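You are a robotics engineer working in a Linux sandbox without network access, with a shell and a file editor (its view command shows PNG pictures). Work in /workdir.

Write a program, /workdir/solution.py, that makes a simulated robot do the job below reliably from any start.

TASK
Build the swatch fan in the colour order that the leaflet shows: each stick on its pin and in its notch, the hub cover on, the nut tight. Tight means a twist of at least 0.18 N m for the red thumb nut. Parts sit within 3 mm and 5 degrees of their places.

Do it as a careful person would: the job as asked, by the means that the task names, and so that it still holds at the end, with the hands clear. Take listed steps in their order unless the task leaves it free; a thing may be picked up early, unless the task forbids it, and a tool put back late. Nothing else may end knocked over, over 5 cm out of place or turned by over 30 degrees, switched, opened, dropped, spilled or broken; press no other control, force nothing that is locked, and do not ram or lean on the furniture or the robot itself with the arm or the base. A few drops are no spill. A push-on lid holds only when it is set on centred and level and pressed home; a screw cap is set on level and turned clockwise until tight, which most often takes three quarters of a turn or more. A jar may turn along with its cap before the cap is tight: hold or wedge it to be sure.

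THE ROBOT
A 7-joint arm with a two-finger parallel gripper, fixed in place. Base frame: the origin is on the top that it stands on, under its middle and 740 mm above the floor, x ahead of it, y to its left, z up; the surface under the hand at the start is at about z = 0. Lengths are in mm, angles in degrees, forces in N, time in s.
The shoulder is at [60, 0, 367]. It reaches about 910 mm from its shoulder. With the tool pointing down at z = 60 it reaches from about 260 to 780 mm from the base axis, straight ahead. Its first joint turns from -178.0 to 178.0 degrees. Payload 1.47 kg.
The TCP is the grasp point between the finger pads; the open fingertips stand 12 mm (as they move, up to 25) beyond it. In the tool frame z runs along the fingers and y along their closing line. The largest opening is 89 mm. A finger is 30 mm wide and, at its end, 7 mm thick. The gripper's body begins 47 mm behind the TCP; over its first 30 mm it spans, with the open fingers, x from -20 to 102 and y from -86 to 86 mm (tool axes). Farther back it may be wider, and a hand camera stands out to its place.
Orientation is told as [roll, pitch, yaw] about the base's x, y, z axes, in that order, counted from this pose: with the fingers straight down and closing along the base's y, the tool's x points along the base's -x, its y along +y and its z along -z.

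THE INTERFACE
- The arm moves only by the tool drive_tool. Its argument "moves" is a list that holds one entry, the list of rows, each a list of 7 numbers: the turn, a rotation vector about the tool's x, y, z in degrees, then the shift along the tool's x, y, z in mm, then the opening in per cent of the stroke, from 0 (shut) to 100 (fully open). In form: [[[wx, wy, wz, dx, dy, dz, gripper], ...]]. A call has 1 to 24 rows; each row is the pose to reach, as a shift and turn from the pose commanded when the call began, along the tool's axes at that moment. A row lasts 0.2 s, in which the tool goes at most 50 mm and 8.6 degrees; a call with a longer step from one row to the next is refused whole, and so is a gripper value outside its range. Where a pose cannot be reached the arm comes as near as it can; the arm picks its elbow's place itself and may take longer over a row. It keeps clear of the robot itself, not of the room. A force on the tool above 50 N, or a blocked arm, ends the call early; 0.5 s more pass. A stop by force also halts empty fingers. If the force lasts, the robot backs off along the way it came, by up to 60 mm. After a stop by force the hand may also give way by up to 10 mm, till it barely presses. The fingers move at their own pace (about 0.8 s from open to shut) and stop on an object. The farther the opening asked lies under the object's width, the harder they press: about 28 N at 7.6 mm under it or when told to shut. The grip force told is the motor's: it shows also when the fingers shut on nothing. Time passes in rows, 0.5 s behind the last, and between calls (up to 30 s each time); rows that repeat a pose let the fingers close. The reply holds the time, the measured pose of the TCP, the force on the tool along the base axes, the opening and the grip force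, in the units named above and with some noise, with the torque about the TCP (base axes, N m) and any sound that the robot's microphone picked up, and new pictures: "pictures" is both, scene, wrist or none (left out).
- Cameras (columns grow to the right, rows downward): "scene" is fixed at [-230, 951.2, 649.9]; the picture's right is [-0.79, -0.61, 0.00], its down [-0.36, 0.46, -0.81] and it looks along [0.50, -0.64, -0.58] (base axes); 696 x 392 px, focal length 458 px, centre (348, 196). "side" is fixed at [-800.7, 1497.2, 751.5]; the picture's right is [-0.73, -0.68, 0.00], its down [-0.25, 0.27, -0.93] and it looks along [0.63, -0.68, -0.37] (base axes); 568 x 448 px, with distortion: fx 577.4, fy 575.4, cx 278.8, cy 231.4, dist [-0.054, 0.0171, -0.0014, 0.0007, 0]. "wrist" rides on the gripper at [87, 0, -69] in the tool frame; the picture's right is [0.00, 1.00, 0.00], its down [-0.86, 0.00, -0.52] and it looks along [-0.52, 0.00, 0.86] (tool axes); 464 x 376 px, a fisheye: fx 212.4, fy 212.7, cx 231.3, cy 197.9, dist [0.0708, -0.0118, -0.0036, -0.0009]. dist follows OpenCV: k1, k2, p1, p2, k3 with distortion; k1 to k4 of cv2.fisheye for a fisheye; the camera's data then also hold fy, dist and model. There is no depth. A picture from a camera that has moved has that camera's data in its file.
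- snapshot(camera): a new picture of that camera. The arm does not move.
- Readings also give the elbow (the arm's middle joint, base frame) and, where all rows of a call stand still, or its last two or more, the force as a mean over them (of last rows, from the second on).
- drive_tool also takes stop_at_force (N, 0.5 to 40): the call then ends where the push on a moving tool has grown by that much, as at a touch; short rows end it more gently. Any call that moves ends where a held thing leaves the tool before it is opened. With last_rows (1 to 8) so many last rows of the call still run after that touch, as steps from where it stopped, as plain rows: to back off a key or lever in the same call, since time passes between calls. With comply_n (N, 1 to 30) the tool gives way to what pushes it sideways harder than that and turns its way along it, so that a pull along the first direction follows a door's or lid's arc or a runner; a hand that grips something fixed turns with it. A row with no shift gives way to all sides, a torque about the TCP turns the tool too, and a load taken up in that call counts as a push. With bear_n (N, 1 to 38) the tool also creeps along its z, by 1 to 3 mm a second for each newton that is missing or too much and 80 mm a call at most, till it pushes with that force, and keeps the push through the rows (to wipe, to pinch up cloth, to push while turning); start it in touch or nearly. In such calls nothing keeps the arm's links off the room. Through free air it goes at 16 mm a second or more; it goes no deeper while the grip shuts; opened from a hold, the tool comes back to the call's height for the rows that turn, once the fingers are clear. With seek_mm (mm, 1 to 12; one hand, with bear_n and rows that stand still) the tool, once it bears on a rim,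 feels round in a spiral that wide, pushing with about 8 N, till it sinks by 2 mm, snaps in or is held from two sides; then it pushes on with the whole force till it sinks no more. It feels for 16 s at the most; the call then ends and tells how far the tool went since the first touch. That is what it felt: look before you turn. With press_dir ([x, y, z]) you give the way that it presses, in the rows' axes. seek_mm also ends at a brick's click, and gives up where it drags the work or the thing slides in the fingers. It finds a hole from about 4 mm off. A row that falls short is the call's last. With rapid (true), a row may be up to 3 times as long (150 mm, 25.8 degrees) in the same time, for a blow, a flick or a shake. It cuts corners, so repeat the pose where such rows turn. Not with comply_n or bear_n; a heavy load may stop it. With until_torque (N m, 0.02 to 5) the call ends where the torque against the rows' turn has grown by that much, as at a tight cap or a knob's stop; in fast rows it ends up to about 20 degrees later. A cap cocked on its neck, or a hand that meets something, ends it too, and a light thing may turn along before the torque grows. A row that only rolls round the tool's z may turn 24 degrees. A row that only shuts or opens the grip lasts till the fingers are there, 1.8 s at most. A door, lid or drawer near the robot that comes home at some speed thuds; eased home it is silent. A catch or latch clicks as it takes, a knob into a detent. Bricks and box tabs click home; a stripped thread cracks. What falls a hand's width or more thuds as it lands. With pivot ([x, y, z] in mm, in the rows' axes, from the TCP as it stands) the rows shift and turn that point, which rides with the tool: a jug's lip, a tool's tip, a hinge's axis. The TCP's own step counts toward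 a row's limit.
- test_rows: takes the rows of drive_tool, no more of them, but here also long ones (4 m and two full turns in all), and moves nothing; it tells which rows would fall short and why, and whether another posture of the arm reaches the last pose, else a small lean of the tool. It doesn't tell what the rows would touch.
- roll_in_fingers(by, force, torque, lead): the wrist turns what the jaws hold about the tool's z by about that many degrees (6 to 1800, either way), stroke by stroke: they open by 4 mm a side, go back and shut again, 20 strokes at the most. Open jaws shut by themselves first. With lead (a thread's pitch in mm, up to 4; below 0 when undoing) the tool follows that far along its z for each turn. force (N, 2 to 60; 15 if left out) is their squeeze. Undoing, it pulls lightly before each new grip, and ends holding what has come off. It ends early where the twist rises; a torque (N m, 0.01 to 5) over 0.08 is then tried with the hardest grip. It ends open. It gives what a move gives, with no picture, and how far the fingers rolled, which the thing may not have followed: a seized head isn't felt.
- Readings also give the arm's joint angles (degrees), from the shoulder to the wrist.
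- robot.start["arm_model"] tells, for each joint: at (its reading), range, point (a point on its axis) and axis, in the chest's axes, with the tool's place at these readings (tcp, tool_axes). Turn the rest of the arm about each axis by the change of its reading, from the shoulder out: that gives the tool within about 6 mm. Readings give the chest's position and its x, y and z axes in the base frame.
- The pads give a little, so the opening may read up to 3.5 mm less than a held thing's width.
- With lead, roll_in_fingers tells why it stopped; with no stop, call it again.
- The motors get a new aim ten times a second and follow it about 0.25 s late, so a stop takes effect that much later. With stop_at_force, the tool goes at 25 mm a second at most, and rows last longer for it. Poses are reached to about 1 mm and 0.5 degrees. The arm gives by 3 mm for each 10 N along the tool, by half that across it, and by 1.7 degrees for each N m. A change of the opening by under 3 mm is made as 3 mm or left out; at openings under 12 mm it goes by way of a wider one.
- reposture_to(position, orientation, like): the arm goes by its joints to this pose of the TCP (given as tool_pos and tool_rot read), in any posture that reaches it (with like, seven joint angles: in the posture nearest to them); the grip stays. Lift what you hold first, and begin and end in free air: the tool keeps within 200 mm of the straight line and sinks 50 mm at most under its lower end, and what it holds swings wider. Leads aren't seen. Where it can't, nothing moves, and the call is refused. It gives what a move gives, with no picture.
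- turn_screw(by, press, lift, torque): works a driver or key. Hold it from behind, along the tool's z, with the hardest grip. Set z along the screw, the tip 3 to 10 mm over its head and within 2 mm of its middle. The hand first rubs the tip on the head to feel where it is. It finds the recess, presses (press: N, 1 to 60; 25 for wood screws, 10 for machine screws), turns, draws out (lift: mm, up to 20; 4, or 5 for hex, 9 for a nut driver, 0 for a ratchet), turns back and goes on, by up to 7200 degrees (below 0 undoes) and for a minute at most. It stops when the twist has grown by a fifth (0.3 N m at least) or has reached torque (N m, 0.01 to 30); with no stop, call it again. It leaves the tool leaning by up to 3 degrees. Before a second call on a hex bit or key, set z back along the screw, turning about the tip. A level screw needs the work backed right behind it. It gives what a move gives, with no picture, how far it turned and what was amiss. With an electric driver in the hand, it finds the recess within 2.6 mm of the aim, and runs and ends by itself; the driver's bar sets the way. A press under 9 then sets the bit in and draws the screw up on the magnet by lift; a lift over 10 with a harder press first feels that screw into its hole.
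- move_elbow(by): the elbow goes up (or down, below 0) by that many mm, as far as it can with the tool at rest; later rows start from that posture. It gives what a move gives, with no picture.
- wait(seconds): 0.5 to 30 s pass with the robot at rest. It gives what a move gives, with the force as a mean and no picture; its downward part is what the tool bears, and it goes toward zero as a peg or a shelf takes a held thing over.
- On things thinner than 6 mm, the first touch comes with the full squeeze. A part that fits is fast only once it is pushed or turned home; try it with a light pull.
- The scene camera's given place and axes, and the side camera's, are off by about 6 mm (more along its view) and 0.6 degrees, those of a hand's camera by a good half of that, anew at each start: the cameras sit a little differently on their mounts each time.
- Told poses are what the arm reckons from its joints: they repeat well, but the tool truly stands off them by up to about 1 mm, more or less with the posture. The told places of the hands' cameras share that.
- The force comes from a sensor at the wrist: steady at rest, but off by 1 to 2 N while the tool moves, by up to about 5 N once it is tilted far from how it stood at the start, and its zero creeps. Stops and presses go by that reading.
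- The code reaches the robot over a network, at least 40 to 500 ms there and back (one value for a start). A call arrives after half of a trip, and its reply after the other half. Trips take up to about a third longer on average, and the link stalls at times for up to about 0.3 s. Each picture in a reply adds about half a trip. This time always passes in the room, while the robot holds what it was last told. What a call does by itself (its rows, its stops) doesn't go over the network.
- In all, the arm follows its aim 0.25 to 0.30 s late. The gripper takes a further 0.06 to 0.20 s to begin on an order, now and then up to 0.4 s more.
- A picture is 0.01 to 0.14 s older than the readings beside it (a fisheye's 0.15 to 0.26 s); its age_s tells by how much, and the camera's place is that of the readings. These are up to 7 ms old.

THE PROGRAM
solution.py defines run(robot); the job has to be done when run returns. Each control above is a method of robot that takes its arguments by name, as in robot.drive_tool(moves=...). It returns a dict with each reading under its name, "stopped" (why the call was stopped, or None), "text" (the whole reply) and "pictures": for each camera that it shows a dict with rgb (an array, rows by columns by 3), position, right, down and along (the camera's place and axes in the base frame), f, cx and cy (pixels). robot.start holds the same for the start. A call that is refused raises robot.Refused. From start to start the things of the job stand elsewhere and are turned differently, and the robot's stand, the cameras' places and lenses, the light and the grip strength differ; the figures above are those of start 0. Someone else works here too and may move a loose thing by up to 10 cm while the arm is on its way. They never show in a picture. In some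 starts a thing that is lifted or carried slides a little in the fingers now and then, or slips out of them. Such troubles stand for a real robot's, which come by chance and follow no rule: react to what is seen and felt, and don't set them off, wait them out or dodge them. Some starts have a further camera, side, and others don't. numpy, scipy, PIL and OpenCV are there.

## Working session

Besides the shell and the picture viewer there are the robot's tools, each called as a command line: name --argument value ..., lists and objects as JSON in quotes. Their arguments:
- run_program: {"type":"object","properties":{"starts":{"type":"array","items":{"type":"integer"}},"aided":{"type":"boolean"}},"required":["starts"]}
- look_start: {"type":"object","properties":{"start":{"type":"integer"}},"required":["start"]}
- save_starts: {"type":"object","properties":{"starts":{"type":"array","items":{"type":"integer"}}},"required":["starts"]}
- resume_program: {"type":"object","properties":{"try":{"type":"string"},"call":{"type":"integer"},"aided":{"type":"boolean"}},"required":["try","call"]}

Start 0 reads:
t: 0.0
tool_pos: [440.6, 141.5, 337.9]
tool_rot: [0.0, 0.0, 0.1]
contact_force: [0.0, 0.0, -0.1]
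moment: [0.0, -0.01, 0.0]
width: 88.8
grasp_force: 0.0
joint angles: [89.8, -28.4, -60.5, 127.1, -26.1, 69.9, -137.9]
elbow: [105.0, -116.9, 637.1]
chest position: [-0.3, -0.1, 366.9]
chest axes: [[1.0, 0.0004, 0.0], [-0.0004, 1.0, 0.0], [0.0, 0.0, 1.0]]
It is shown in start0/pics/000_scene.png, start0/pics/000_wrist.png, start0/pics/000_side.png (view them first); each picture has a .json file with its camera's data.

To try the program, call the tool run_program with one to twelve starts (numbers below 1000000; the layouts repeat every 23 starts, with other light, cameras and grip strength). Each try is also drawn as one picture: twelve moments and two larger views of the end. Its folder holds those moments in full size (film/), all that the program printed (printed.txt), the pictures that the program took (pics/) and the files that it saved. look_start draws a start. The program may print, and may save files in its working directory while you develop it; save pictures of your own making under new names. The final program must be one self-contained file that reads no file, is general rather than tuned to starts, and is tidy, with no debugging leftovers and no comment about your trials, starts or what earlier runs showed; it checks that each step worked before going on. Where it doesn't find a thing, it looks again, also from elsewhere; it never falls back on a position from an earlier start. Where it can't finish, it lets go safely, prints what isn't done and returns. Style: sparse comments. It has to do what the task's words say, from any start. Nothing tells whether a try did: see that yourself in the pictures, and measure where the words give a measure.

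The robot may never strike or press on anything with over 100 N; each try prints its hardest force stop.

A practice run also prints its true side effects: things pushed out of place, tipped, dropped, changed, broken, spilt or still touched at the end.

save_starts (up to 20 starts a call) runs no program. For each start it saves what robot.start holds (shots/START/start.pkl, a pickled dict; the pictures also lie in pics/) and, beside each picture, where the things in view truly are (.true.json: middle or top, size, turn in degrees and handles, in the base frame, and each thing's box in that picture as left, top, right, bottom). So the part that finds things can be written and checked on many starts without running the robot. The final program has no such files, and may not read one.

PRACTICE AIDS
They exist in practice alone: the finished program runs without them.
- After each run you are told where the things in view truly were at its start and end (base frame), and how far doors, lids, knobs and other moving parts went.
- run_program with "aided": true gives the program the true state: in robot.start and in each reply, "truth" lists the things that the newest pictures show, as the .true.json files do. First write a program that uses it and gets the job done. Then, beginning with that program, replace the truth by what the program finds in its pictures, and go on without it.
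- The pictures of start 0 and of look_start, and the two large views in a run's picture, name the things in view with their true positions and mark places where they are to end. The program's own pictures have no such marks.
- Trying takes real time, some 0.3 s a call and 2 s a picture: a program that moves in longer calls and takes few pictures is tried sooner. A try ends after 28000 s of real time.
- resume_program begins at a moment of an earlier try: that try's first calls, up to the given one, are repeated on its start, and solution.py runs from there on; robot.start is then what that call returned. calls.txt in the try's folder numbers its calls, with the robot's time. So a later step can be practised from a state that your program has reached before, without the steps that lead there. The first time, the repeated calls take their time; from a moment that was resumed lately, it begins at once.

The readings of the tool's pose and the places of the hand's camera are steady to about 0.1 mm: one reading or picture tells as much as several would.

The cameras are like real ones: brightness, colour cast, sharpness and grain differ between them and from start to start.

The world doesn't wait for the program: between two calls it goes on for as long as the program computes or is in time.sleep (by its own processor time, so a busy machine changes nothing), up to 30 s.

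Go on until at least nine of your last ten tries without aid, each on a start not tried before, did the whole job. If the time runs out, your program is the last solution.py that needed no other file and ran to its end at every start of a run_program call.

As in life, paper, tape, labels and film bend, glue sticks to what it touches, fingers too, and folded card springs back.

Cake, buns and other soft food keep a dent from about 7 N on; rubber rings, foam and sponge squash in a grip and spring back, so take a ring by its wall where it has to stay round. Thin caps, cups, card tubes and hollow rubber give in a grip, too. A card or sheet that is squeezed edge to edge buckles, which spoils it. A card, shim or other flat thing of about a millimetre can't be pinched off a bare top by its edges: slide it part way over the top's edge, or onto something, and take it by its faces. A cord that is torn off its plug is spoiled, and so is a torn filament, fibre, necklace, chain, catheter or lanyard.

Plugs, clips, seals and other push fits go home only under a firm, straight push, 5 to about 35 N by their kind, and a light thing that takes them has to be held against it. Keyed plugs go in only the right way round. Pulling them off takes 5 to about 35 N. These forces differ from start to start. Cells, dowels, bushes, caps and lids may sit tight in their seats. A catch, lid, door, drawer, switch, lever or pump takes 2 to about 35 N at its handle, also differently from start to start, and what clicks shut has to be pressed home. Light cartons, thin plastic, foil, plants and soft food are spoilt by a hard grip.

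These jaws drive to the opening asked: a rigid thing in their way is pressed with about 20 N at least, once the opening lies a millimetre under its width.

```bash
cd /workdir; ls -laR . | head -50; cat start0/pics/*.json; nproc; free -g; python3 -c "import cv2, scipy, numpy; print(cv2.__version__, scipy.__version__, numpy.__version__)"; pip list 2>/dev/null
```

```text
.:
total 16
drwxr-xr-x  4 agent agent 4096 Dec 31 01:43 .
drwxr-xr-x 22 root  root  4096 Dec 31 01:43 ..
drwxr-xr-x  2 agent agent 4096 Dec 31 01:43 pics
drwxr-xr-x  3 agent agent 4096 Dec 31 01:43 start0

./pics:
total 8
drwxr-xr-x 2 agent agent 4096 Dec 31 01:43 .
drwxr-xr-x 4 agent agent 4096 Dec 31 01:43 ..

./start0:
total 12
drwxr-xr-x 3 agent agent 4096 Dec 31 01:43 .
drwxr-xr-x 4 agent agent 4096 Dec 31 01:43 ..
drwxr-xr-x 2 agent agent 4096 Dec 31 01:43 pics

./start0/pics:
total 1236
drwxr-xr-x 2 agent agent   4096 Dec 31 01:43 .
drwxr-xr-x 3 agent agent   4096 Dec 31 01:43 ..
-rw-r--r-- 1 agent agent    197 Jan  1  1970 000_scene.json
-rw-r--r-- 1 agent agent 458899 Jan  1  1970 000_scene.png
-rw-r--r-- 1 agent agent    274 Jan  1  1970 000_side.json
-rw-r--r-- 1 agent agent 455780 Jan  1  1970 000_side.png
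-rw-r--r-- 1 agent agent    269 Jan  1  1970 000_wrist.json
-rw-r--r-- 1 agent agent 320795 Jan  1  1970 000_wrist.png
{"position": [-230.0, 951.2, 649.9], "right": [-0.7907, -0.6121, 0.0], "down": [-0.3558, 0.4596, -0.8138], "along": [0.4981, -0.6435, -0.5812], "f": 457.6, "cx": 348.0, "cy": 196.0, "age_s": 0.127}{"position": [-800.7, 1497.2, 751.5], "right": [-0.7334, -0.6798, 0.0], "down": [-0.2495, 0.2691, -0.9302], "along": [0.6324, -0.6822, -0.367], "f": 577.4, "cx": 278.8, "cy": 231.4, "fy": 575.4, "dist": [-0.054, 0.0171, -0.0014, 0.0007, 0], "model": "radial", "age_s": 0.13}{"position": [353.6, 141.2, 407.6], "right": [-0.0004, 1.0, -0.0002], "down": [0.855, 0.0004, 0.5187], "along": [0.5187, 0.0001, -0.855], "f": 212.4, "cx": 231.3, "cy": 197.9, "fy": 212.7, "dist": [0.0708, -0.0118, -0.0036, -0.0009], "model": "fisheye", "age_s": 0.167}2
               total        used        free      shared  buff/cache   available
Mem:               3           0           3           0           0           3
Swap:              0           0           0
4.12.0 1.16.1 2.3.5
```

View /workdir/start0/pics/000_scene.png

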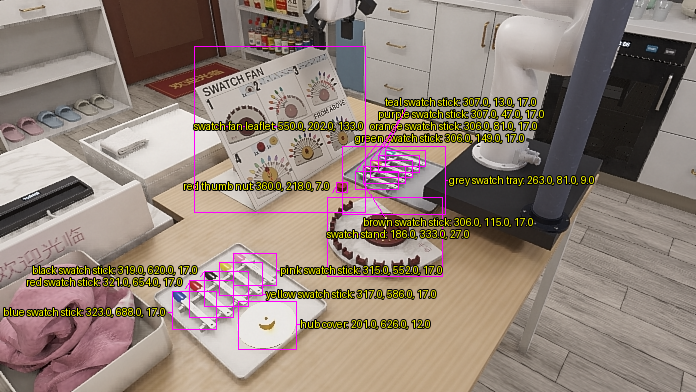

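View /workdir/start0/pics/000_wrist.png

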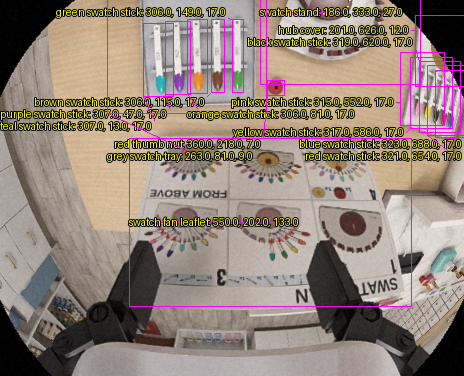

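View /workdir/start0/pics/000_side.png

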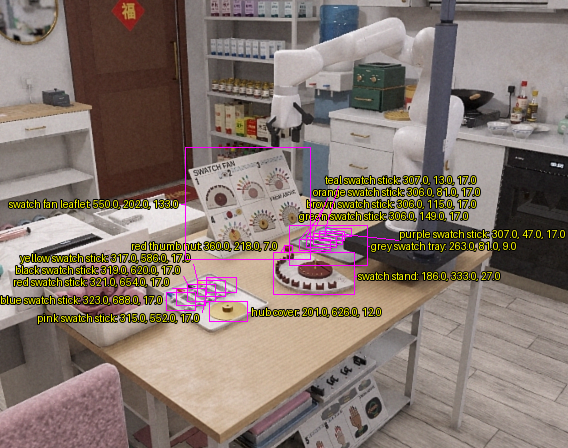

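save_starts --starts '[0,1,2,3,4,5,6,7,8,9,10,11]'

```text
shots/0: start.pkl, pics/000_scene.true.json, pics/000_wrist.true.json, pics/000_side.true.json
shots/1: start.pkl, pics/000_scene.true.json, pics/000_wrist.true.json, pics/000_side.true.json
shots/2: start.pkl, pics/000_scene.true.json, pics/000_wrist.true.json, pics/000_side.true.json
shots/3: start.pkl, pics/000_scene.true.json, pics/000_wrist.true.json, pics/000_side.true.json
shots/4: start.pkl, pics/000_scene.true.json, pics/000_wrist.true.json, pics/000_side.true.json
shots/5: start.pkl, pics/000_scene.true.json, pics/000_wrist.true.json, pics/000_side.true.json
shots/6: start.pkl, pics/000_scene.true.json, pics/000_wrist.true.json, pics/000_side.true.json
shots/7: start.pkl, pics/000_scene.true.json, pics/000_wrist.true.json, pics/000_side.true.json
shots/8: start.pkl, pics/000_scene.true.json, pics/000_wrist.true.json, pics/000_side.true.json
shots/9: start.pkl, pics/000_scene.true.json, pics/000_wrist.true.json, pics/000_side.true.json
shots/10: start.pkl, pics/000_scene.true.json, pics/000_wrist.true.json, pics/000_side.true.json
shots/11: start.pkl, pics/000_scene.true.json, pics/000_wrist.true.json, pics/000_side.true.json
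```

```bash
cd /workdir; ls -R shots/0; cat shots/0/pics/000_scene.true.json; echo; python3 -c "
import pickle
d=pickle.load(open('shots/0/start.pkl','rb'))
for k,v in d.items():
    if k=='pictures':
        for c,p in v.items(): print(c,{a:(b if a!='rgb' else b.shape) for a,b in p.items()})
    else: print(k,v)
"
```

```text
shots/0:
pics
start.pkl

shots/0/pics:
000_scene.json
000_scene.png
000_scene.true.json
000_side.json
000_side.png
000_side.true.json
000_wrist.json
000_wrist.png
000_wrist.true.json
{"time_s": 0.0, "things": [{"name": "swatch stand", "centre": [186.0, 333.0, 27.0], "size": [250.0, 181.0, 54.0], "yaw": -17.0, "tilt": 0, "foot_top_z": [0.0, 54.0], "box": [327, 197, 442, 276]}, {"name": "blue swatch stick", "centre": [323.0, 688.0, 17.0], "size": [125.0, 18.0, 6.0], "yaw": -3.0, "tilt": 0, "foot_top_z": [14.0, 20.0], "box": [172, 291, 216, 329]}, {"name": "red swatch stick", "centre": [321.0, 654.0, 17.0], "size": [125.0, 18.0, 6.0], "yaw": -3.0, "tilt": 0, "foot_top_z": [14.0, 20.0], "box": [189, 280, 233, 317]}, {"name": "black swatch stick", "centre": [319.0, 620.0, 17.0], "size": [125.0, 18.0, 6.0], "yaw": -3.0, "tilt": 0, "foot_top_z": [14.0, 20.0], "box": [204, 271, 248, 306]}, {"name": "yellow swatch stick", "centre": [317.0, 586.0, 17.0], "size": [125.0, 18.0, 6.0], "yaw": -3.0, "tilt": 0, "foot_top_z": [14.0, 20.0], "box": [219, 262, 262, 295]}, {"name": "pink swatch stick", "centre": [315.0, 552.0, 17.0], "size": [125.0, 18.0, 6.0], "yaw": -3.0, "tilt": 0, "foot_top_z": [14.0, 20.0], "box": [233, 253, 276, 285]}, {"name": "hub cover", "centre": [201.0, 626.0, 12.0], "size": [100.0, 95.0, 16.0], "yaw": -93.0, "tilt": 0, "foot_top_z": [4.0, 20.0], "box": [238, 301, 296, 349]}, {"name": "green swatch stick", "centre": [306.0, 149.0, 17.0], "size":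 [125.0, 18.0, 6.0], "yaw": 1.0, "tilt": 0, "foot_top_z": [14.0, 20.0], "box": [355, 171, 398, 189]}, {"name": "brown swatch stick", "centre": [306.0, 115.0, 17.0], "size": [125.0, 18.0, 6.0], "yaw": 1.0, "tilt": 0, "foot_top_z": [14.0, 20.0], "box": [363, 166, 405, 183]}, {"name": "orange swatch stick", "centre": [306.0, 81.0, 17.0], "size": [125.0, 18.0, 6.0], "yaw": 1.0, "tilt": 0, "foot_top_z": [14.0, 20.0], "box": [370, 160, 412, 177]}, {"name": "purple swatch stick", "centre": [307.0, 47.0, 17.0], "size": [125.0, 18.0, 6.0], "yaw": 1.0, "tilt": 0, "foot_top_z": [14.0, 20.0], "box": [378, 155, 419, 172]}, {"name": "teal swatch stick", "centre": [307.0, 13.0, 17.0], "size": [125.0, 18.0, 6.0], "yaw": 1.0, "tilt": 0, "foot_top_z": [14.0, 20.0], "box": [385, 150, 425, 166]}, {"name": "red thumb nut", "centre": [360.0, 218.0, 7.0], "size": [26.0, 26.0, 14.0], "yaw": -10.0, "tilt": 0, "foot_top_z": [0.0, 14.0], "box": [336, 182, 347, 192]}, {"name": "swatch fan leaflet", "centre": [550.0, 202.0, 133.0], "size": [420.0, 193.0, 265.0], "yaw": -91.0, "tilt": 0, "foot_top_z": [0.0, 265.0], "box": [194, 46, 365, 212]}, {"name": "grey swatch tray", "centre": [263.0, 81.0, 9.0], "size": [200.0, 260.0, 17.0], "yaw": -89.0, "tilt": 0, "foot_top_z": [0.0, 17.0], "box": [342, 146, 445, 214]}]}
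stopped None
text t: 0.0
tool_pos: [440.6, 141.5, 337.9]
tool_rot: [0.0, 0.0, 0.1]
contact_force: [0.0, 0.0, -0.1]
moment: [0.0, -0.01, 0.0]
width: 88.8
grasp_force: 0.0
joint angles: [89.8, -28.4, -60.5, 127.1, -26.1, 69.9, -137.9]
elbow: [105.0, -116.9, 637.1]
chest position: [-0.3, -0.1, 366.9]
chest axes: [[1.0, 0.0004, 0.0], [-0.0004, 1.0, 0.0], [0.0, 0.0, 1.0]]
t 0.0
tool_pos [440.6, 141.5, 337.9]
tool_rot [0.0, 0.0, 0.1]
contact_force [0.0, 0.0, -0.1]
moment [0.0, -0.01, 0.0]
width 88.8
grasp_force 0.0
joint angles [89.8, -28.4, -60.5, 127.1, -26.1, 69.9, -137.9]
elbow [105.0, -116.9, 637.1]
chest position [-0.3, -0.1, 366.9]
chest axes [[1.0, 0.0004, 0.0], [-0.0004, 1.0, 0.0], [0.0, 0.0, 1.0]]
scene {'position': array([-230. ,  951.2,  649.9]), 'right': array([-0.7907, -0.6121,  0.    ]), 'down': array([-0.3558,  0.4596, -0.8138]), 'along': array([ 0.4981, -0.6435, -0.5812]), 'f': 457.6, 'cx': 348.0, 'cy': 196.0, 'age_s': 0.127, 'rgb': (392, 696, 3)}
wrist {'position': array([353.6, 141.2, 407.6]), 'right': array([-4.e-04,  1.e+00, -2.e-04]), 'down': array([8.550e-01, 4.000e-04, 5.187e-01]), 'along': array([ 5.187e-01,  1.000e-04, -8.550e-01]), 'f': 212.4, 'cx': 231.3, 'cy': 197.9, 'fy': 212.7, 'dist': array([ 0.0708, -0.0118, -0.0036, -0.0009]), 'model': 'fisheye', 'age_s': 0.167, 'rgb': (376, 464, 3)}
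side {'position': array([-800.7, 1497.2,  751.5]), 'right': array([-0.7334, -0.6798,  0.    ]), 'down': array([-0.2495,  0.2691, -0.9302]), 'along': array([ 0.6324, -0.6822, -0.367 ]), 'f': 577.4, 'cx': 278.8, 'cy': 231.4, 'fy': 575.4, 'dist': array([-0.054 ,  0.0171, -0.0014,  0.0007,  0.    ]), 'model': 'radial', 'age_s': 0.13, 'rgb': (448, 568, 3)}
arm_model {'at': [89.82, -28.38, -60.45, 127.08, -26.1, 69.9, -137.89], 'range': [[-175.0, 175.0], [-116.0, 118.0], [-175.0, 175.0], [-3.0, 181.0], [-175.0, 175.0], [-95.0, 178.0], [-175.0, 175.0]], 'point': [[60.0, 0.0, 0.0], [60.0, 0.0, 0.0], [59.6, -139.3, 257.8], [105.3, -116.6, 270.1], [384.3, 90.1, 217.8], [384.3, 90.1, 217.8], [440.6, 141.1, 120.9]], 'axis': [[0.0, 0.0, 1.0], [-1.0, 0.0032, 0.0], [-0.0015, -0.4753, 0.8798], [-0.4907, 0.767, 0.4135], [0.6961, 0.6305, -0.3435], [-0.6713, 0.7412, 0.0004], [-0.0001, 0.0004, -1.0]], 'slides': [False, False, False, False, False, False, False], 'tcp': [440.6, 141.2, -28.9], 'tool_axes': [[-1.0, -0.001, 0.0001], [-0.001, 1.0, 0.0004], [-0.0001, 0.0004, -1.0]]}
```

```bash
cd /workdir; cat > show_truth.py <<'E'
import json,sys,pickle,glob
for s in sys.argv[1:]:
    d=pickle.load(open(f'shots/{s}/start.pkl','rb'))
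    print('==',s,d['tool_pos'],d['tool_rot'],d['joint angles'],d['chest position'],[k for k in ('scene','wrist','side') if k in d])
    seen={}
    for f in glob.glob(f'shots/{s}/pics/*.true.json'):
        for t in json.load(open(f))['things']:
            seen[t['name']]=t
    for n,t in seen.items():
        print('  ',n,t['centre'],t['size'],t['yaw'],t['tilt'],{k:v for k,v in t.items() if k not in('name','centre','size','yaw','tilt','box')})
E
python3 show_truth.py 0 1 2 3 4 5
python3 -c "
from PIL import Image
for k in (0,1):
  W=Image.new('RGB',(696*2,392*3))
  for i in range(6):
    W.paste(Image.open(f'shots/{i+6*k}/pics/000_scene.png'),((i%2)*696,(i//2)*392))
  W.save(f'm{k}.png')
"
```

```text
== 0 [440.6, 141.5, 337.9] [0.0, 0.0, 0.1] [89.8, -28.4, -60.5, 127.1, -26.1, 69.9, -137.9] [-0.3, -0.1, 366.9] []
   swatch stand [186.0, 333.0, 27.0] [250.0, 181.0, 54.0] -17.0 0 {'foot_top_z': [0.0, 54.0]}
   blue swatch stick [323.0, 688.0, 17.0] [125.0, 18.0, 6.0] -3.0 0 {'foot_top_z': [14.0, 20.0]}
   red swatch stick [321.0, 654.0, 17.0] [125.0, 18.0, 6.0] -3.0 0 {'foot_top_z': [14.0, 20.0]}
   black swatch stick [319.0, 620.0, 17.0] [125.0, 18.0, 6.0] -3.0 0 {'foot_top_z': [14.0, 20.0]}
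   yellow swatch stick [317.0, 586.0, 17.0] [125.0, 18.0, 6.0] -3.0 0 {'foot_top_z': [14.0, 20.0]}
   pink swatch stick [315.0, 552.0, 17.0] [125.0, 18.0, 6.0] -3.0 0 {'foot_top_z': [14.0, 20.0]}
   hub cover [201.0, 626.0, 12.0] [100.0, 95.0, 16.0] -93.0 0 {'foot_top_z': [4.0, 20.0]}
   green swatch stick [306.0, 149.0, 17.0] [125.0, 18.0, 6.0] 1.0 0 {'foot_top_z': [14.0, 20.0]}
   brown swatch stick [306.0, 115.0, 17.0] [125.0, 18.0, 6.0] 1.0 0 {'foot_top_z': [14.0, 20.0]}
   orange swatch stick [306.0, 81.0, 17.0] [125.0, 18.0, 6.0] 1.0 0 {'foot_top_z': [14.0, 20.0]}
   purple swatch stick [307.0, 47.0, 17.0] [125.0, 18.0, 6.0] 1.0 0 {'foot_top_z': [14.0, 20.0]}
   teal swatch stick [307.0, 13.0, 17.0] [125.0, 18.0, 6.0] 1.0 0 {'foot_top_z': [14.0, 20.0]}
   red thumb nut [360.0, 218.0, 7.0] [26.0, 26.0, 14.0] -10.0 0 {'foot_top_z': [0.0, 14.0]}
   swatch fan leaflet [550.0, 202.0, 133.0] [420.0, 193.0, 265.0] -91.0 0 {'foot_top_z': [0.0, 265.0]}
   grey swatch tray [263.0, 81.0, 9.0] [200.0, 260.0, 17.0] -89.0 0 {'foot_top_z': [0.0, 17.0]}
== 1 [449.4, 109.3, 302.5] [-0.2, 0.0, 0.1] [94.1, -35.4, -68.6, 130.4, -35.6, 68.6, -135.6] [0.0, -0.0, 367.1] []
   swatch stand [216.0, 356.0, 27.0] [250.0, 181.0, 54.0] -176.0 0 {'foot_top_z': [0.0, 54.0]}
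   blue swatch stick [330.0, 672.0, 17.0] [125.0, 18.0, 6.0] -1.0 0 {'foot_top_z': [14.0, 20.0]}
   red swatch stick [329.0, 638.0, 17.0] [125.0, 18.0, 6.0] -1.0 0 {'foot_top_z': [14.0, 20.0]}
   black swatch stick [329.0, 604.0, 17.0] [125.0, 18.0, 6.0] -1.0 0 {'foot_top_z': [14.0, 20.0]}
   yellow swatch stick [328.0, 570.0, 17.0] [125.0, 18.0, 6.0] -1.0 0 {'foot_top_z': [14.0, 20.0]}
   pink swatch stick [328.0, 536.0, 17.0] [125.0, 18.0, 6.0] -1.0 0 {'foot_top_z': [14.0, 20.0]}
   hub cover [210.0, 605.0, 12.0] [100.0, 95.0, 16.0] -91.0 0 {'foot_top_z': [4.0, 20.0]}
   green swatch stick [327.0, 145.0, 17.0] [125.0, 18.0, 6.0] 2.0 0 {'foot_top_z': [14.0, 20.0]}
   brown swatch stick [328.0, 112.0, 17.0] [125.0, 18.0, 6.0] 2.0 0 {'foot_top_z': [14.0, 20.0]}
   orange swatch stick [329.0, 78.0, 17.0] [125.0, 18.0, 6.0] 2.0 0 {'foot_top_z': [14.0, 20.0]}
   purple swatch stick [330.0, 44.0, 17.0] [125.0, 18.0, 6.0] 2.0 0 {'foot_top_z': [14.0, 20.0]}
   teal swatch stick [331.0, 10.0, 17.0] [125.0, 18.0, 6.0] 2.0 0 {'foot_top_z': [14.0, 20.0]}
   red thumb nut [319.0, 207.0, 7.0] [26.0, 26.0, 14.0] 154.0 0 {'foot_top_z': [0.0, 14.0]}
   swatch fan leaflet [576.0, 212.0, 133.0] [420.0, 193.0, 265.0] -90.0 0 {'foot_top_z': [0.0, 265.0]}
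   grey swatch tray [285.0, 76.0, 9.0] [200.0, 260.0, 17.0] -88.0 0 {'foot_top_z': [0.0, 17.0]}
== 2 [459.2, -55.7, 294.5] [0.0, 0.1, 0.0] [-95.6, -52.3, 71.4, 129.7, 49.8, 78.7, 132.5] [0.2, -0.0, 366.9] []
   swatch stand [472.0, -136.0, 27.0] [250.0, 181.0, 54.0] 51.0 0 {'foot_top_z': [0.0, 54.0]}
   blue swatch stick [262.0, 164.0, 17.0] [125.0, 18.0, 6.0] 58.0 0 {'foot_top_z': [14.0, 20.0]}
   red swatch stick [291.0, 146.0, 17.0] [125.0, 18.0, 6.0] 58.0 0 {'foot_top_z': [14.0, 20.0]}
   black swatch stick [319.0, 128.0, 17.0] [125.0, 18.0, 6.0] 58.0 0 {'foot_top_z': [14.0, 20.0]}
   yellow swatch stick [348.0, 110.0, 17.0] [125.0, 18.0, 6.0] 58.0 0 {'foot_top_z': [14.0, 20.0]}
   pink swatch stick [377.0, 92.0, 17.0] [125.0, 18.0, 6.0] 58.0 0 {'foot_top_z': [14.0, 20.0]}
   hub cover [257.0, 28.0, 12.0] [100.0, 95.0, 16.0] -32.0 0 {'foot_top_z': [4.0, 20.0]}
   green swatch stick [651.0, -202.0, 17.0] [125.0, 18.0, 6.0] 48.0 0 {'foot_top_z': [14.0, 20.0]}
   brown swatch stick [677.0, -225.0, 17.0] [125.0, 18.0, 6.0] 48.0 0 {'foot_top_z': [14.0, 20.0]}
   orange swatch stick [702.0, -247.0, 17.0] [125.0, 18.0, 6.0] 48.0 0 {'foot_top_z': [14.0, 20.0]}
   purple swatch stick [727.0, -270.0, 17.0] [125.0, 18.0, 6.0] 48.0 0 {'foot_top_z': [14.0, 20.0]}
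   teal swatch stick [753.0, -292.0, 17.0] [125.0, 18.0, 6.0] 48.0 0 {'foot_top_z': [14.0, 20.0]}
   red thumb nut [667.0, -338.0, 11.0] [26.0, 26.0, 14.0] -134.0 0 {'foot_top_z': [4.0, 18.0]}
   white swatch tray [297.0, 91.0, 9.0] [200.0, 260.0, 17.0] -32.0 0 {'foot_top_z': [0.0, 17.0]}
   swatch fan leaflet [811.0, -5.0, 133.0] [420.0, 193.0, 265.0] -49.0 0 {'foot_top_z': [0.0, 265.0]}
   grey swatch tray [673.0, -280.0, 9.0] [200.0, 260.0, 17.0] -42.0 0 {'foot_top_z': [0.0, 17.0]}
== 3 [331.3, -212.7, 244.3] [0.0, 0.0, 0.0] [-48.2, -17.7, 10.1, 149.4, 4.1, 48.2, 138.6] [0.1, 0.1, 367.1] []
   swatch stand [404.0, -199.0, 27.0] [250.0, 181.0, 54.0] 70.0 0 {'foot_top_z': [0.0, 54.0]}
   blue swatch stick [742.0, -341.0, 17.0] [125.0, 18.0, 6.0] -90.0 0 {'foot_top_z': [14.0, 20.0]}
   red swatch stick [708.0, -341.0, 17.0] [125.0, 18.0, 6.0] -90.0 0 {'foot_top_z': [14.0, 20.0]}
   black swatch stick [674.0, -341.0, 17.0] [125.0, 18.0, 6.0] -90.0 0 {'foot_top_z': [14.0, 20.0]}
   yellow swatch stick [640.0, -341.0, 17.0] [125.0, 18.0, 6.0] -90.0 0 {'foot_top_z': [14.0, 20.0]}
   pink swatch stick [606.0, -340.0, 17.0] [125.0, 18.0, 6.0] -90.0 0 {'foot_top_z': [14.0, 20.0]}
   hub cover [674.0, -222.0, 12.0] [100.0, 95.0, 16.0] 180.0 0 {'foot_top_z': [4.0, 20.0]}
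   green swatch stick [209.0, -325.0, 17.0] [125.0, 18.0, 6.0] -95.0 0 {'foot_top_z': [14.0, 20.0]}
   brown swatch stick [175.0, -322.0, 17.0] [125.0, 18.0, 6.0] -95.0 0 {'foot_top_z': [14.0, 20.0]}
   orange swatch stick [141.0, -319.0, 17.0] [125.0, 18.0, 6.0] -95.0 0 {'foot_top_z': [14.0, 20.0]}
   purple swatch stick [107.0, -316.0, 17.0] [125.0, 18.0, 6.0] -95.0 0 {'foot_top_z': [14.0, 20.0]}
   teal swatch stick [73.0, -313.0, 17.0] [125.0, 18.0, 6.0] -95.0 0 {'foot_top_z': [14.0, 20.0]}
   red thumb nut [167.0, -226.0, 11.0] [26.0, 26.0, 14.0] -113.0 0 {'foot_top_z': [4.0, 18.0]}
   grey swatch tray [145.0, -276.0, 9.0] [200.0, 260.0, 17.0] 175.0 0 {'foot_top_z': [0.0, 17.0]}
   swatch fan leaflet [334.0, -529.0, 133.0] [420.0, 193.0, 265.0] 179.0 0 {'foot_top_z': [0.0, 265.0]}
   white swatch tray [674.0, -297.0, 9.0] [200.0, 260.0, 17.0] 180.0 0 {'foot_top_z': [0.0, 17.0]}
== 4 [-35.6, 486.4, 261.0] [0.0, 0.0, 0.0] [94.0, 9.1, 7.4, 117.3, -1.4, 53.6, -77.9] [0.2, -0.0, 367.1] []
   swatch stand [272.0, 373.0, 27.0] [250.0, 181.0, 54.0] 1.0 0 {'foot_top_z': [0.0, 54.0]}
   blue swatch stick [317.0, 731.0, 17.0] [125.0, 18.0, 6.0] -3.0 0 {'foot_top_z': [14.0, 20.0]}
   red swatch stick [315.0, 697.0, 17.0] [125.0, 18.0, 6.0] -3.0 0 {'foot_top_z': [14.0, 20.0]}
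   black swatch stick [314.0, 663.0, 17.0] [125.0, 18.0, 6.0] -3.0 0 {'foot_top_z': [14.0, 20.0]}
   yellow swatch stick [312.0, 629.0, 17.0] [125.0, 18.0, 6.0] -3.0 0 {'foot_top_z': [14.0, 20.0]}
   pink swatch stick [311.0, 595.0, 17.0] [125.0, 18.0, 6.0] -3.0 0 {'foot_top_z': [14.0, 20.0]}
   hub cover [196.0, 668.0, 12.0] [100.0, 95.0, 16.0] -93.0 0 {'foot_top_z': [4.0, 20.0]}
   green swatch stick [320.0, 191.0, 17.0] [125.0, 18.0, 6.0] 7.0 0 {'foot_top_z': [14.0, 20.0]}
   brown swatch stick [324.0, 157.0, 17.0] [125.0, 18.0, 6.0] 7.0 0 {'foot_top_z': [14.0, 20.0]}
   orange swatch stick [328.0, 123.0, 17.0] [125.0, 18.0, 6.0] 7.0 0 {'foot_top_z': [14.0, 20.0]}
   purple swatch stick [331.0, 89.0, 17.0] [125.0, 18.0, 6.0] 7.0 0 {'foot_top_z': [14.0, 20.0]}
   teal swatch stick [335.0, 55.0, 17.0] [125.0, 18.0, 6.0] 7.0 0 {'foot_top_z': [14.0, 20.0]}
   red thumb nut [242.0, 59.0, 11.0] [26.0, 26.0, 14.0] 4.0 0 {'foot_top_z': [4.0, 18.0]}
   white swatch tray [270.0, 665.0, 9.0] [200.0, 260.0, 17.0] -93.0 0 {'foot_top_z': [0.0, 17.0]}
== 5 [120.5, 349.2, 337.4] [0.0, 0.0, 0.0] [73.8, -22.8, 5.6, 137.5, 2.4, 65.3, -102.0] [-0.1, 0.1, 367.1] []
   swatch stand [256.0, 405.0, 27.0] [250.0, 181.0, 54.0] 26.0 0 {'foot_top_z': [0.0, 54.0]}
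   blue swatch stick [328.0, 732.0, 17.0] [125.0, 18.0, 6.0] -2.0 0 {'foot_top_z': [14.0, 20.0]}
   red swatch stick [327.0, 698.0, 17.0] [125.0, 18.0, 6.0] -2.0 0 {'foot_top_z': [14.0, 20.0]}
   black swatch stick [326.0, 664.0, 17.0] [125.0, 18.0, 6.0] -2.0 0 {'foot_top_z': [14.0, 20.0]}
   yellow swatch stick [324.0, 630.0, 17.0] [125.0, 18.0, 6.0] -2.0 0 {'foot_top_z': [14.0, 20.0]}
   pink swatch stick [323.0, 596.0, 17.0] [125.0, 18.0, 6.0] -2.0 0 {'foot_top_z': [14.0, 20.0]}
   hub cover [207.0, 669.0, 12.0] [100.0, 95.0, 16.0] -92.0 0 {'foot_top_z': [4.0, 20.0]}
   green swatch stick [339.0, 212.0, 17.0] [125.0, 18.0, 6.0] -2.0 0 {'foot_top_z': [14.0, 20.0]}
   brown swatch stick [338.0, 178.0, 17.0] [125.0, 18.0, 6.0] -2.0 0 {'foot_top_z': [14.0, 20.0]}
   orange swatch stick [337.0, 144.0, 17.0] [125.0, 18.0, 6.0] -2.0 0 {'foot_top_z': [14.0, 20.0]}
   purple swatch stick [335.0, 110.0, 17.0] [125.0, 18.0, 6.0] -2.0 0 {'foot_top_z': [14.0, 20.0]}
   teal swatch stick [334.0, 76.0, 17.0] [125.0, 18.0, 6.0] -2.0 0 {'foot_top_z': [14.0, 20.0]}
   red thumb nut [244.0, 177.0, 11.0] [26.0, 26.0, 14.0] -101.0 0 {'foot_top_z': [4.0, 18.0]}
   grey swatch tray [293.0, 146.0, 9.0] [200.0, 260.0, 17.0] -92.0 0 {'foot_top_z': [0.0, 17.0]}
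```

View /workdir/m0.png

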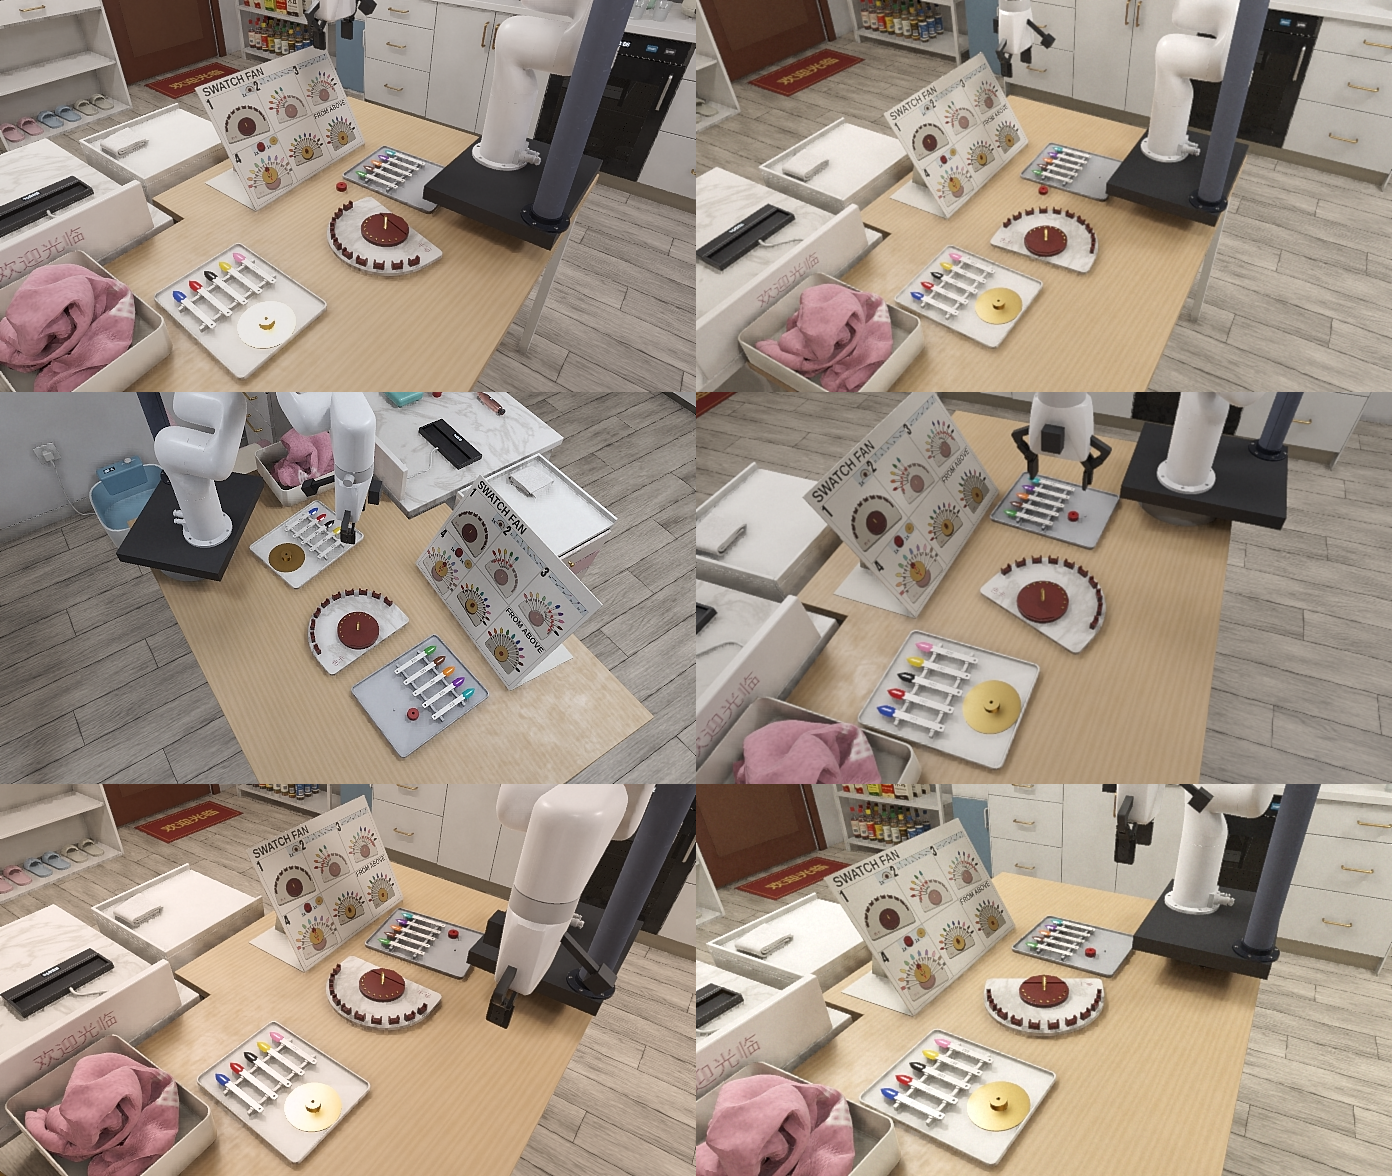

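View /workdir/m1.png

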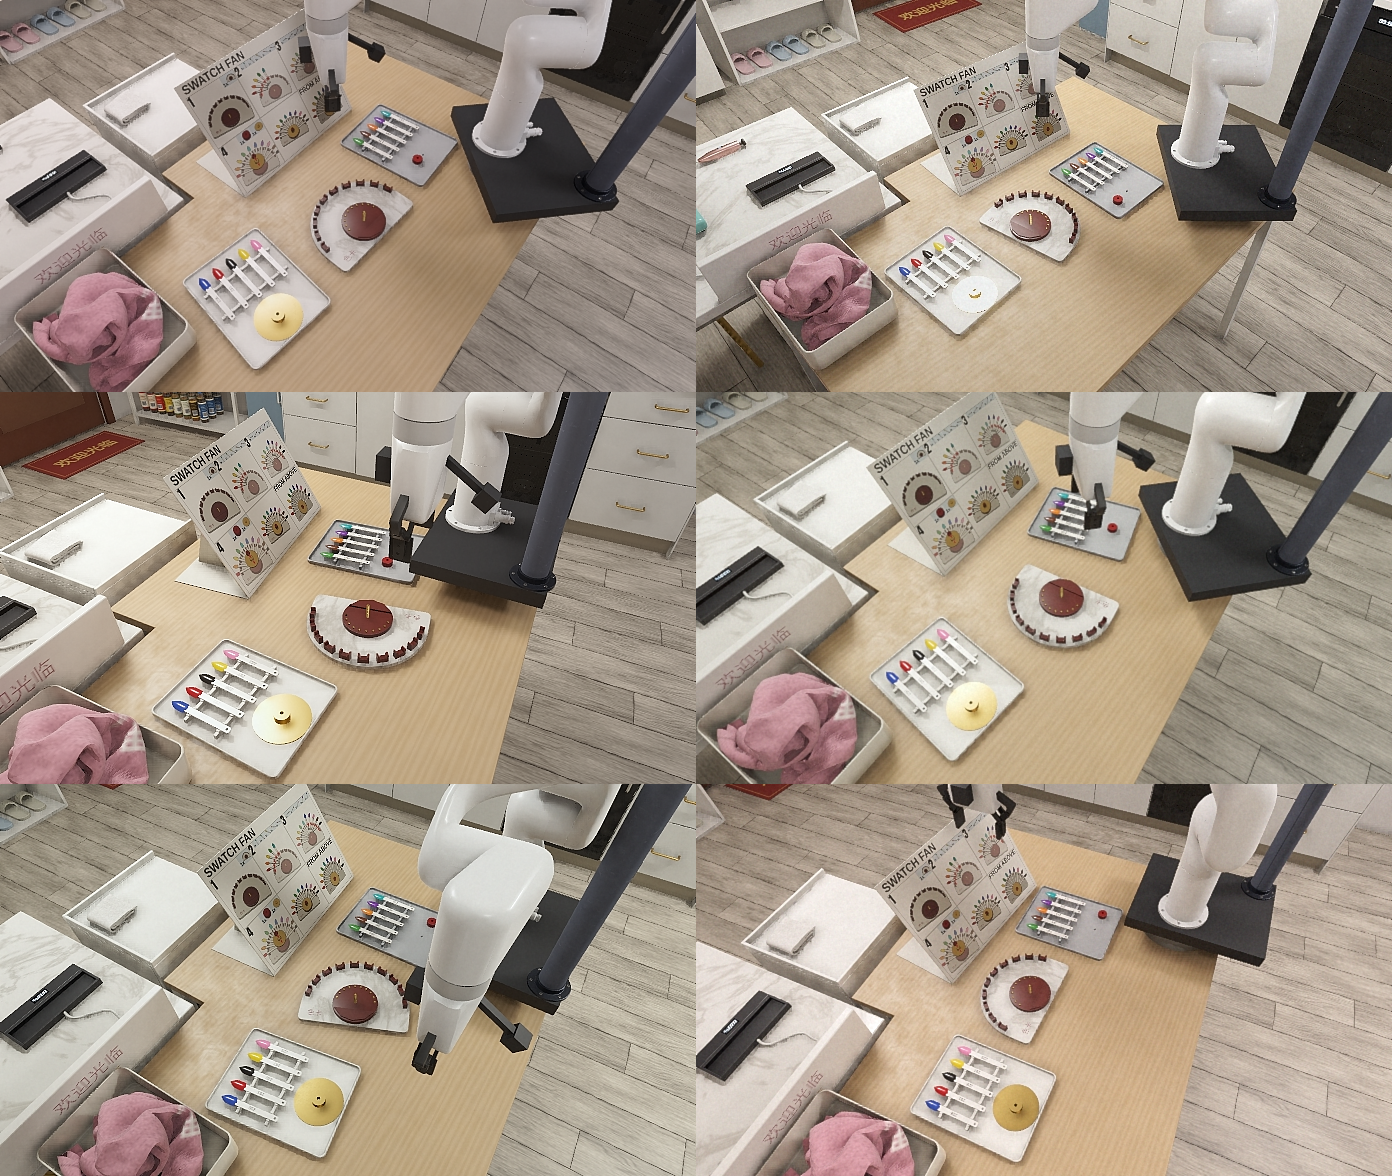

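save_starts --starts '[12,13,14,15,16,17,18,19,20,21,22,23,24,25,26,46,47,48,49,50]'

```text
shots/12: start.pkl, pics/000_scene.true.json, pics/000_wrist.true.json, pics/000_side.true.json
shots/13: start.pkl, pics/000_scene.true.json, pics/000_wrist.true.json, pics/000_side.true.json
shots/14: start.pkl, pics/000_scene.true.json, pics/000_wrist.true.json, pics/000_side.true.json
shots/15: start.pkl, pics/000_scene.true.json, pics/000_wrist.true.json, pics/000_side.true.json
shots/16: start.pkl, pics/000_scene.true.json, pics/000_wrist.true.json, pics/000_side.true.json
shots/17: start.pkl, pics/000_scene.true.json, pics/000_wrist.true.json, pics/000_side.true.json
shots/18: start.pkl, pics/000_scene.true.json, pics/000_wrist.true.json, pics/000_side.true.json
shots/19: start.pkl, pics/000_scene.true.json, pics/000_wrist.true.json, pics/000_side.true.json
shots/20: start.pkl, pics/000_scene.true.json, pics/000_wrist.true.json, pics/000_side.true.json
shots/21: start.pkl, pics/000_scene.true.json, pics/000_wrist.true.json, pics/000_side.true.json
shots/22: start.pkl, pics/000_scene.true.json, pics/000_wrist.true.json, pics/000_side.true.json
shots/23: start.pkl, pics/000_scene.true.json, pics/000_wrist.true.json, pics/000_side.true.json
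shots/24: start.pkl, pics/000_scene.true.json, pics/000_wrist.true.json, pics/000_side.true.json
shots/25: start.pkl, pics/000_scene.true.json, pics/000_wrist.true.json, pics/000_side.true.json
shots/26: start.pkl, pics/000_scene.true.json, pics/000_wrist.true.json, pics/000_side.true.json
shots/46: start.pkl, pics/000_scene.true.json, pics/000_wrist.true.json, pics/000_side.true.json
shots/47: start.pkl, pics/000_scene.true.json, pics/000_wrist.true.json, pics/000_side.true.json
shots/48: start.pkl, pics/000_scene.true.json, pics/000_wrist.true.json, pics/000_side.true.json
shots/49: start.pkl, pics/000_scene.true.json, pics/000_wrist.true.json, pics/000_side.true.json
shots/50: start.pkl, pics/000_scene.true.json, pics/000_wrist.true.json, pics/000_side.true.json
```

look_start --start 3

```text
t: 0.0
tool_pos: [331.3, -212.7, 244.3]
tool_rot: [0.0, 0.0, 0.0]
contact_force: [0.0, 0.0, 0.0]
moment: [0.0, 0.0, 0.0]
width: 88.9
grasp_force: 0.0
joint angles: [-48.2, -17.7, 10.1, 149.4, 4.1, 48.2, 138.6]
elbow: [39.9, 36.0, 662.2]
chest position: [0.1, 0.1, 367.1]
chest axes: [[1.0, 0.0, 0.0], [0.0, 1.0, 0.0], [0.0, 0.0, 1.0]]
pictures: runs/003_start3/pics/000_scene.png, runs/003_start3/pics/000_wrist.png, runs/003_start3/pics/000_side.png
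```

```bash
cd /workdir; python3 -c "
from PIL import Image
L=[12,13,14,15,16,17,18,19,20,21,22,23]
for k in (0,1):
  W=Image.new('RGB',(696*2,392*3))
  for i in range(6):
    im=Image.open(f'shots/{L[i+6*k]}/pics/000_scene.png'); print(im.size)
    W.paste(im,((i%2)*696,(i//2)*392))
  W.save(f'm{k}.png')
"
cat > tab.py <<'E'
import json,sys,pickle,glob,numpy as np
for s in list(range(27))+[46,47,48,49,50]:
    d=pickle.load(open(f'shots/{s}/start.pkl','rb'))
    seen={}
    for f in glob.glob(f'shots/{s}/pics/*.true.json'):
        for t in json.load(open(f))['things']:
            seen[t['name']]=t
    def f(n):
        t=seen.get(n)
        if not t: return '-'
        return '%d,%d,%d/%d'%(*t['centre'],t['yaw'])
    print(s,np.round(d['tool_pos']).astype(int),round(d['tool_rot'][2]),'stand',f('swatch stand'),'black',f('black swatch stick'),'orange',f('orange swatch stick'),'cov',f('hub cover'),'nut',f('red thumb nut'),'leaf',f('swatch fan leaflet'),list(d['pictures']), len(seen))
E
python3 tab.py
```

```text
(696, 392)
(696, 392)
(696, 392)
(696, 392)
(696, 392)
(696, 392)
(696, 392)
(696, 392)
(696, 392)
(696, 392)
(696, 392)
(696, 392)
0 [441 142 338] 0 stand 186,333,27/-17 black 319,620,17/-3 orange 306,81,17/1 cov 201,626,12/-93 nut 360,218,7/-10 leaf 550,202,133/-91 ['scene', 'wrist', 'side'] 15
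1 [449 109 302] 0 stand 216,356,27/-176 black 329,604,17/-1 orange 329,78,17/2 cov 210,605,12/-91 nut 319,207,7/154 leaf 576,212,133/-90 ['scene', 'wrist', 'side'] 15
2 [459 -56 294] 0 stand 472,-136,27/51 black 319,128,17/58 orange 702,-247,17/48 cov 257,28,12/-32 nut 667,-338,11/-134 leaf 811,-5,133/-49 ['scene', 'wrist', 'side'] 16
3 [ 331 -213  244] 0 stand 404,-199,27/70 black 674,-341,17/-90 orange 141,-319,17/-95 cov 674,-222,12/180 nut 167,-226,11/-113 leaf 334,-529,133/179 ['scene', 'wrist', 'side'] 16
4 [-36 486 261] 0 stand 272,373,27/1 black 314,663,17/-3 orange 328,123,17/7 cov 196,668,12/-93 nut 242,59,11/4 leaf - ['scene', 'wrist', 'side'] 14
5 [120 349 337] 0 stand 256,405,27/26 black 326,664,17/-2 orange 337,144,17/-2 cov 207,669,12/-92 nut 244,177,11/-101 leaf - ['scene', 'wrist', 'side'] 14
6 [462 -14 279] 0 stand 432,114,27/-139 black 686,248,17/-53 orange 306,-140,17/-43 cov 614,342,12/-143 nut 241,-38,11/70 leaf 601,-189,133/-136 ['scene', 'wrist', 'side'] 16
7 [463   9 270] 0 stand 473,153,27/147 black 702,306,17/-41 orange 317,-42,17/-46 cov 613,385,12/-131 nut 264,84,11/113 leaf 595,-151,133/-137 ['scene', 'wrist', 'side'] 15
8 [ 72 442 312] 0 stand 174,369,27/11 black 334,605,17/-3 orange 321,96,17/6 cov 216,612,12/-93 nut 218,129,11/-24 leaf - ['scene', 'wrist', 'side'] 14
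9 [361 125 305] 0 stand 416,145,27/-40 black 695,241,17/-52 orange 314,-145,17/-32 cov 622,334,12/-142 nut 214,-82,11/-122 leaf - ['scene', 'wrist', 'side'] 14
10 [ 33 530 297] 0 stand 269,335,27/-159 black 325,617,17/7 orange 333,88,17/0 cov 208,602,12/-83 nut 210,35,11/28 leaf - ['scene', 'wrist', 'side'] 14
11 [ 242 -462  345] 0 stand 399,-319,27/178 black 666,-316,17/-90 orange 126,-326,17/-90 cov 667,-198,12/180 nut 70,-205,11/168 leaf 225,-551,133/173 ['scene', 'wrist', 'side'] 15
12 [-39 417 274] 0 stand 231,359,27/-85 black 338,624,17/3 orange 325,78,17/-10 cov 220,618,12/-87 nut 238,143,11/-5 leaf - ['scene', 'wrist', 'side'] 13
13 [ 456 -250  276] 0 stand 343,-249,27/-94 black 629,-330,17/-89 orange 78,-323,17/-74 cov 626,-211,12/-179 nut 5,-231,11/31 leaf 282,-549,133/-179 ['scene', 'wrist', 'side'] 15
14 [ 510 -159  264] 0 stand 391,199,27/-55 black 700,307,17/-50 orange 320,-61,17/-42 cov 624,397,12/-140 nut 290,48,11/139 leaf 500,-183,133/-137 ['scene', 'wrist', 'side'] 15
15 [300 201 257] 0 stand 231,351,27/-95 black 332,625,17/1 orange 312,85,17/-1 cov 213,623,12/-89 nut 196,139,11/-110 leaf 568,178,133/-93 ['scene', 'wrist', 'side'] 15
16 [259 434 292] 0 stand 226,401,27/-86 black 320,671,17/8 orange 333,145,17/1 cov 203,656,12/-82 nut 204,100,11/86 leaf 559,247,133/-88 ['scene', 'wrist', 'side'] 16
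17 [521 -47 316] 0 stand 442,55,27/142 black 649,212,17/-49 orange 286,-157,17/-54 cov 572,302,12/-139 nut 173,-118,11/-67 leaf 565,-223,133/-141 ['scene', 'wrist', 'side'] 16
18 [448 289 281] 0 stand 224,353,27/-84 black 337,609,17/-3 orange 341,95,17/-2 cov 218,616,12/-93 nut 250,127,11/-101 leaf 557,203,133/-91 ['scene', 'wrist', 'side'] 15
19 [330 304 315] 0 stand 176,401,27/24 black 318,669,17/-1 orange 318,140,17/-1 cov 200,671,12/-91 nut 224,225,11/81 leaf 543,277,133/-91 ['scene', 'wrist', 'side'] 15
20 [252 297 242] 0 stand 224,360,27/-92 black 338,609,17/1 orange 310,71,17/-1 cov 220,606,12/-89 nut 366,208,7/12 leaf 540,250,133/-92 ['scene', 'wrist', 'side'] 16
21 [343 376 292] 0 stand 214,405,27/-97 black 320,667,17/-6 orange 321,141,17/1 cov 203,679,12/-96 nut 221,206,11/129 leaf 563,301,133/-85 ['scene', 'wrist', 'side'] 16
22 [-45 516 321] 0 stand 235,407,27/-97 black 331,666,17/-2 orange 337,132,17/5 cov 213,670,12/-92 nut 239,198,11/23 leaf - ['scene', 'wrist', 'side'] 13
23 [ 66 524 255] 0 stand 186,333,27/-17 black 319,620,17/-3 orange 306,81,17/1 cov 201,626,12/-93 nut 360,218,7/-10 leaf - ['scene', 'wrist', 'side'] 14
24 [117 407 297] 0 stand 216,356,27/-176 black 329,604,17/-1 orange 329,78,17/2 cov 210,605,12/-91 nut 319,207,7/154 leaf - ['scene', 'wrist', 'side'] 14
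25 [ 438 -147  324] 0 stand 472,-136,27/51 black 319,128,17/58 orange 702,-247,17/48 cov 257,28,12/-32 nut 667,-338,11/-134 leaf - ['scene', 'wrist', 'side'] 15
26 [ 142 -406  334] 0 stand 404,-199,27/70 black 674,-341,17/-90 orange 141,-319,17/-95 cov 674,-222,12/180 nut 167,-226,11/-113 leaf 334,-529,133/179 ['scene', 'wrist', 'side'] 15
46 [154 441 297] 0 stand 186,333,27/-17 black 319,620,17/-3 orange 306,81,17/1 cov 201,626,12/-93 nut 360,218,7/-10 leaf - ['scene', 'wrist', 'side'] 14
47 [226 358 273] 0 stand 216,356,27/-176 black 329,604,17/-1 orange 329,78,17/2 cov 210,605,12/-91 nut 319,207,7/154 leaf 576,212,133/-90 ['scene', 'wrist', 'side'] 16
48 [463   7 279] 0 stand 472,-136,27/51 black 319,128,17/58 orange 702,-247,17/48 cov 257,28,12/-32 nut 667,-338,11/-134 leaf 811,-5,133/-49 ['scene', 'wrist', 'side'] 16
49 [ 470 -131  263] 0 stand 404,-199,27/70 black 674,-341,17/-90 orange 141,-319,17/-95 cov 674,-222,12/180 nut 167,-226,11/-113 leaf - ['scene', 'wrist', 'side'] 15
50 [470 252 268] 0 stand 272,373,27/1 black 314,663,17/-3 orange 328,123,17/7 cov 196,668,12/-93 nut 242,59,11/4 leaf 542,185,133/-91 ['scene', 'wrist', 'side'] 15
```

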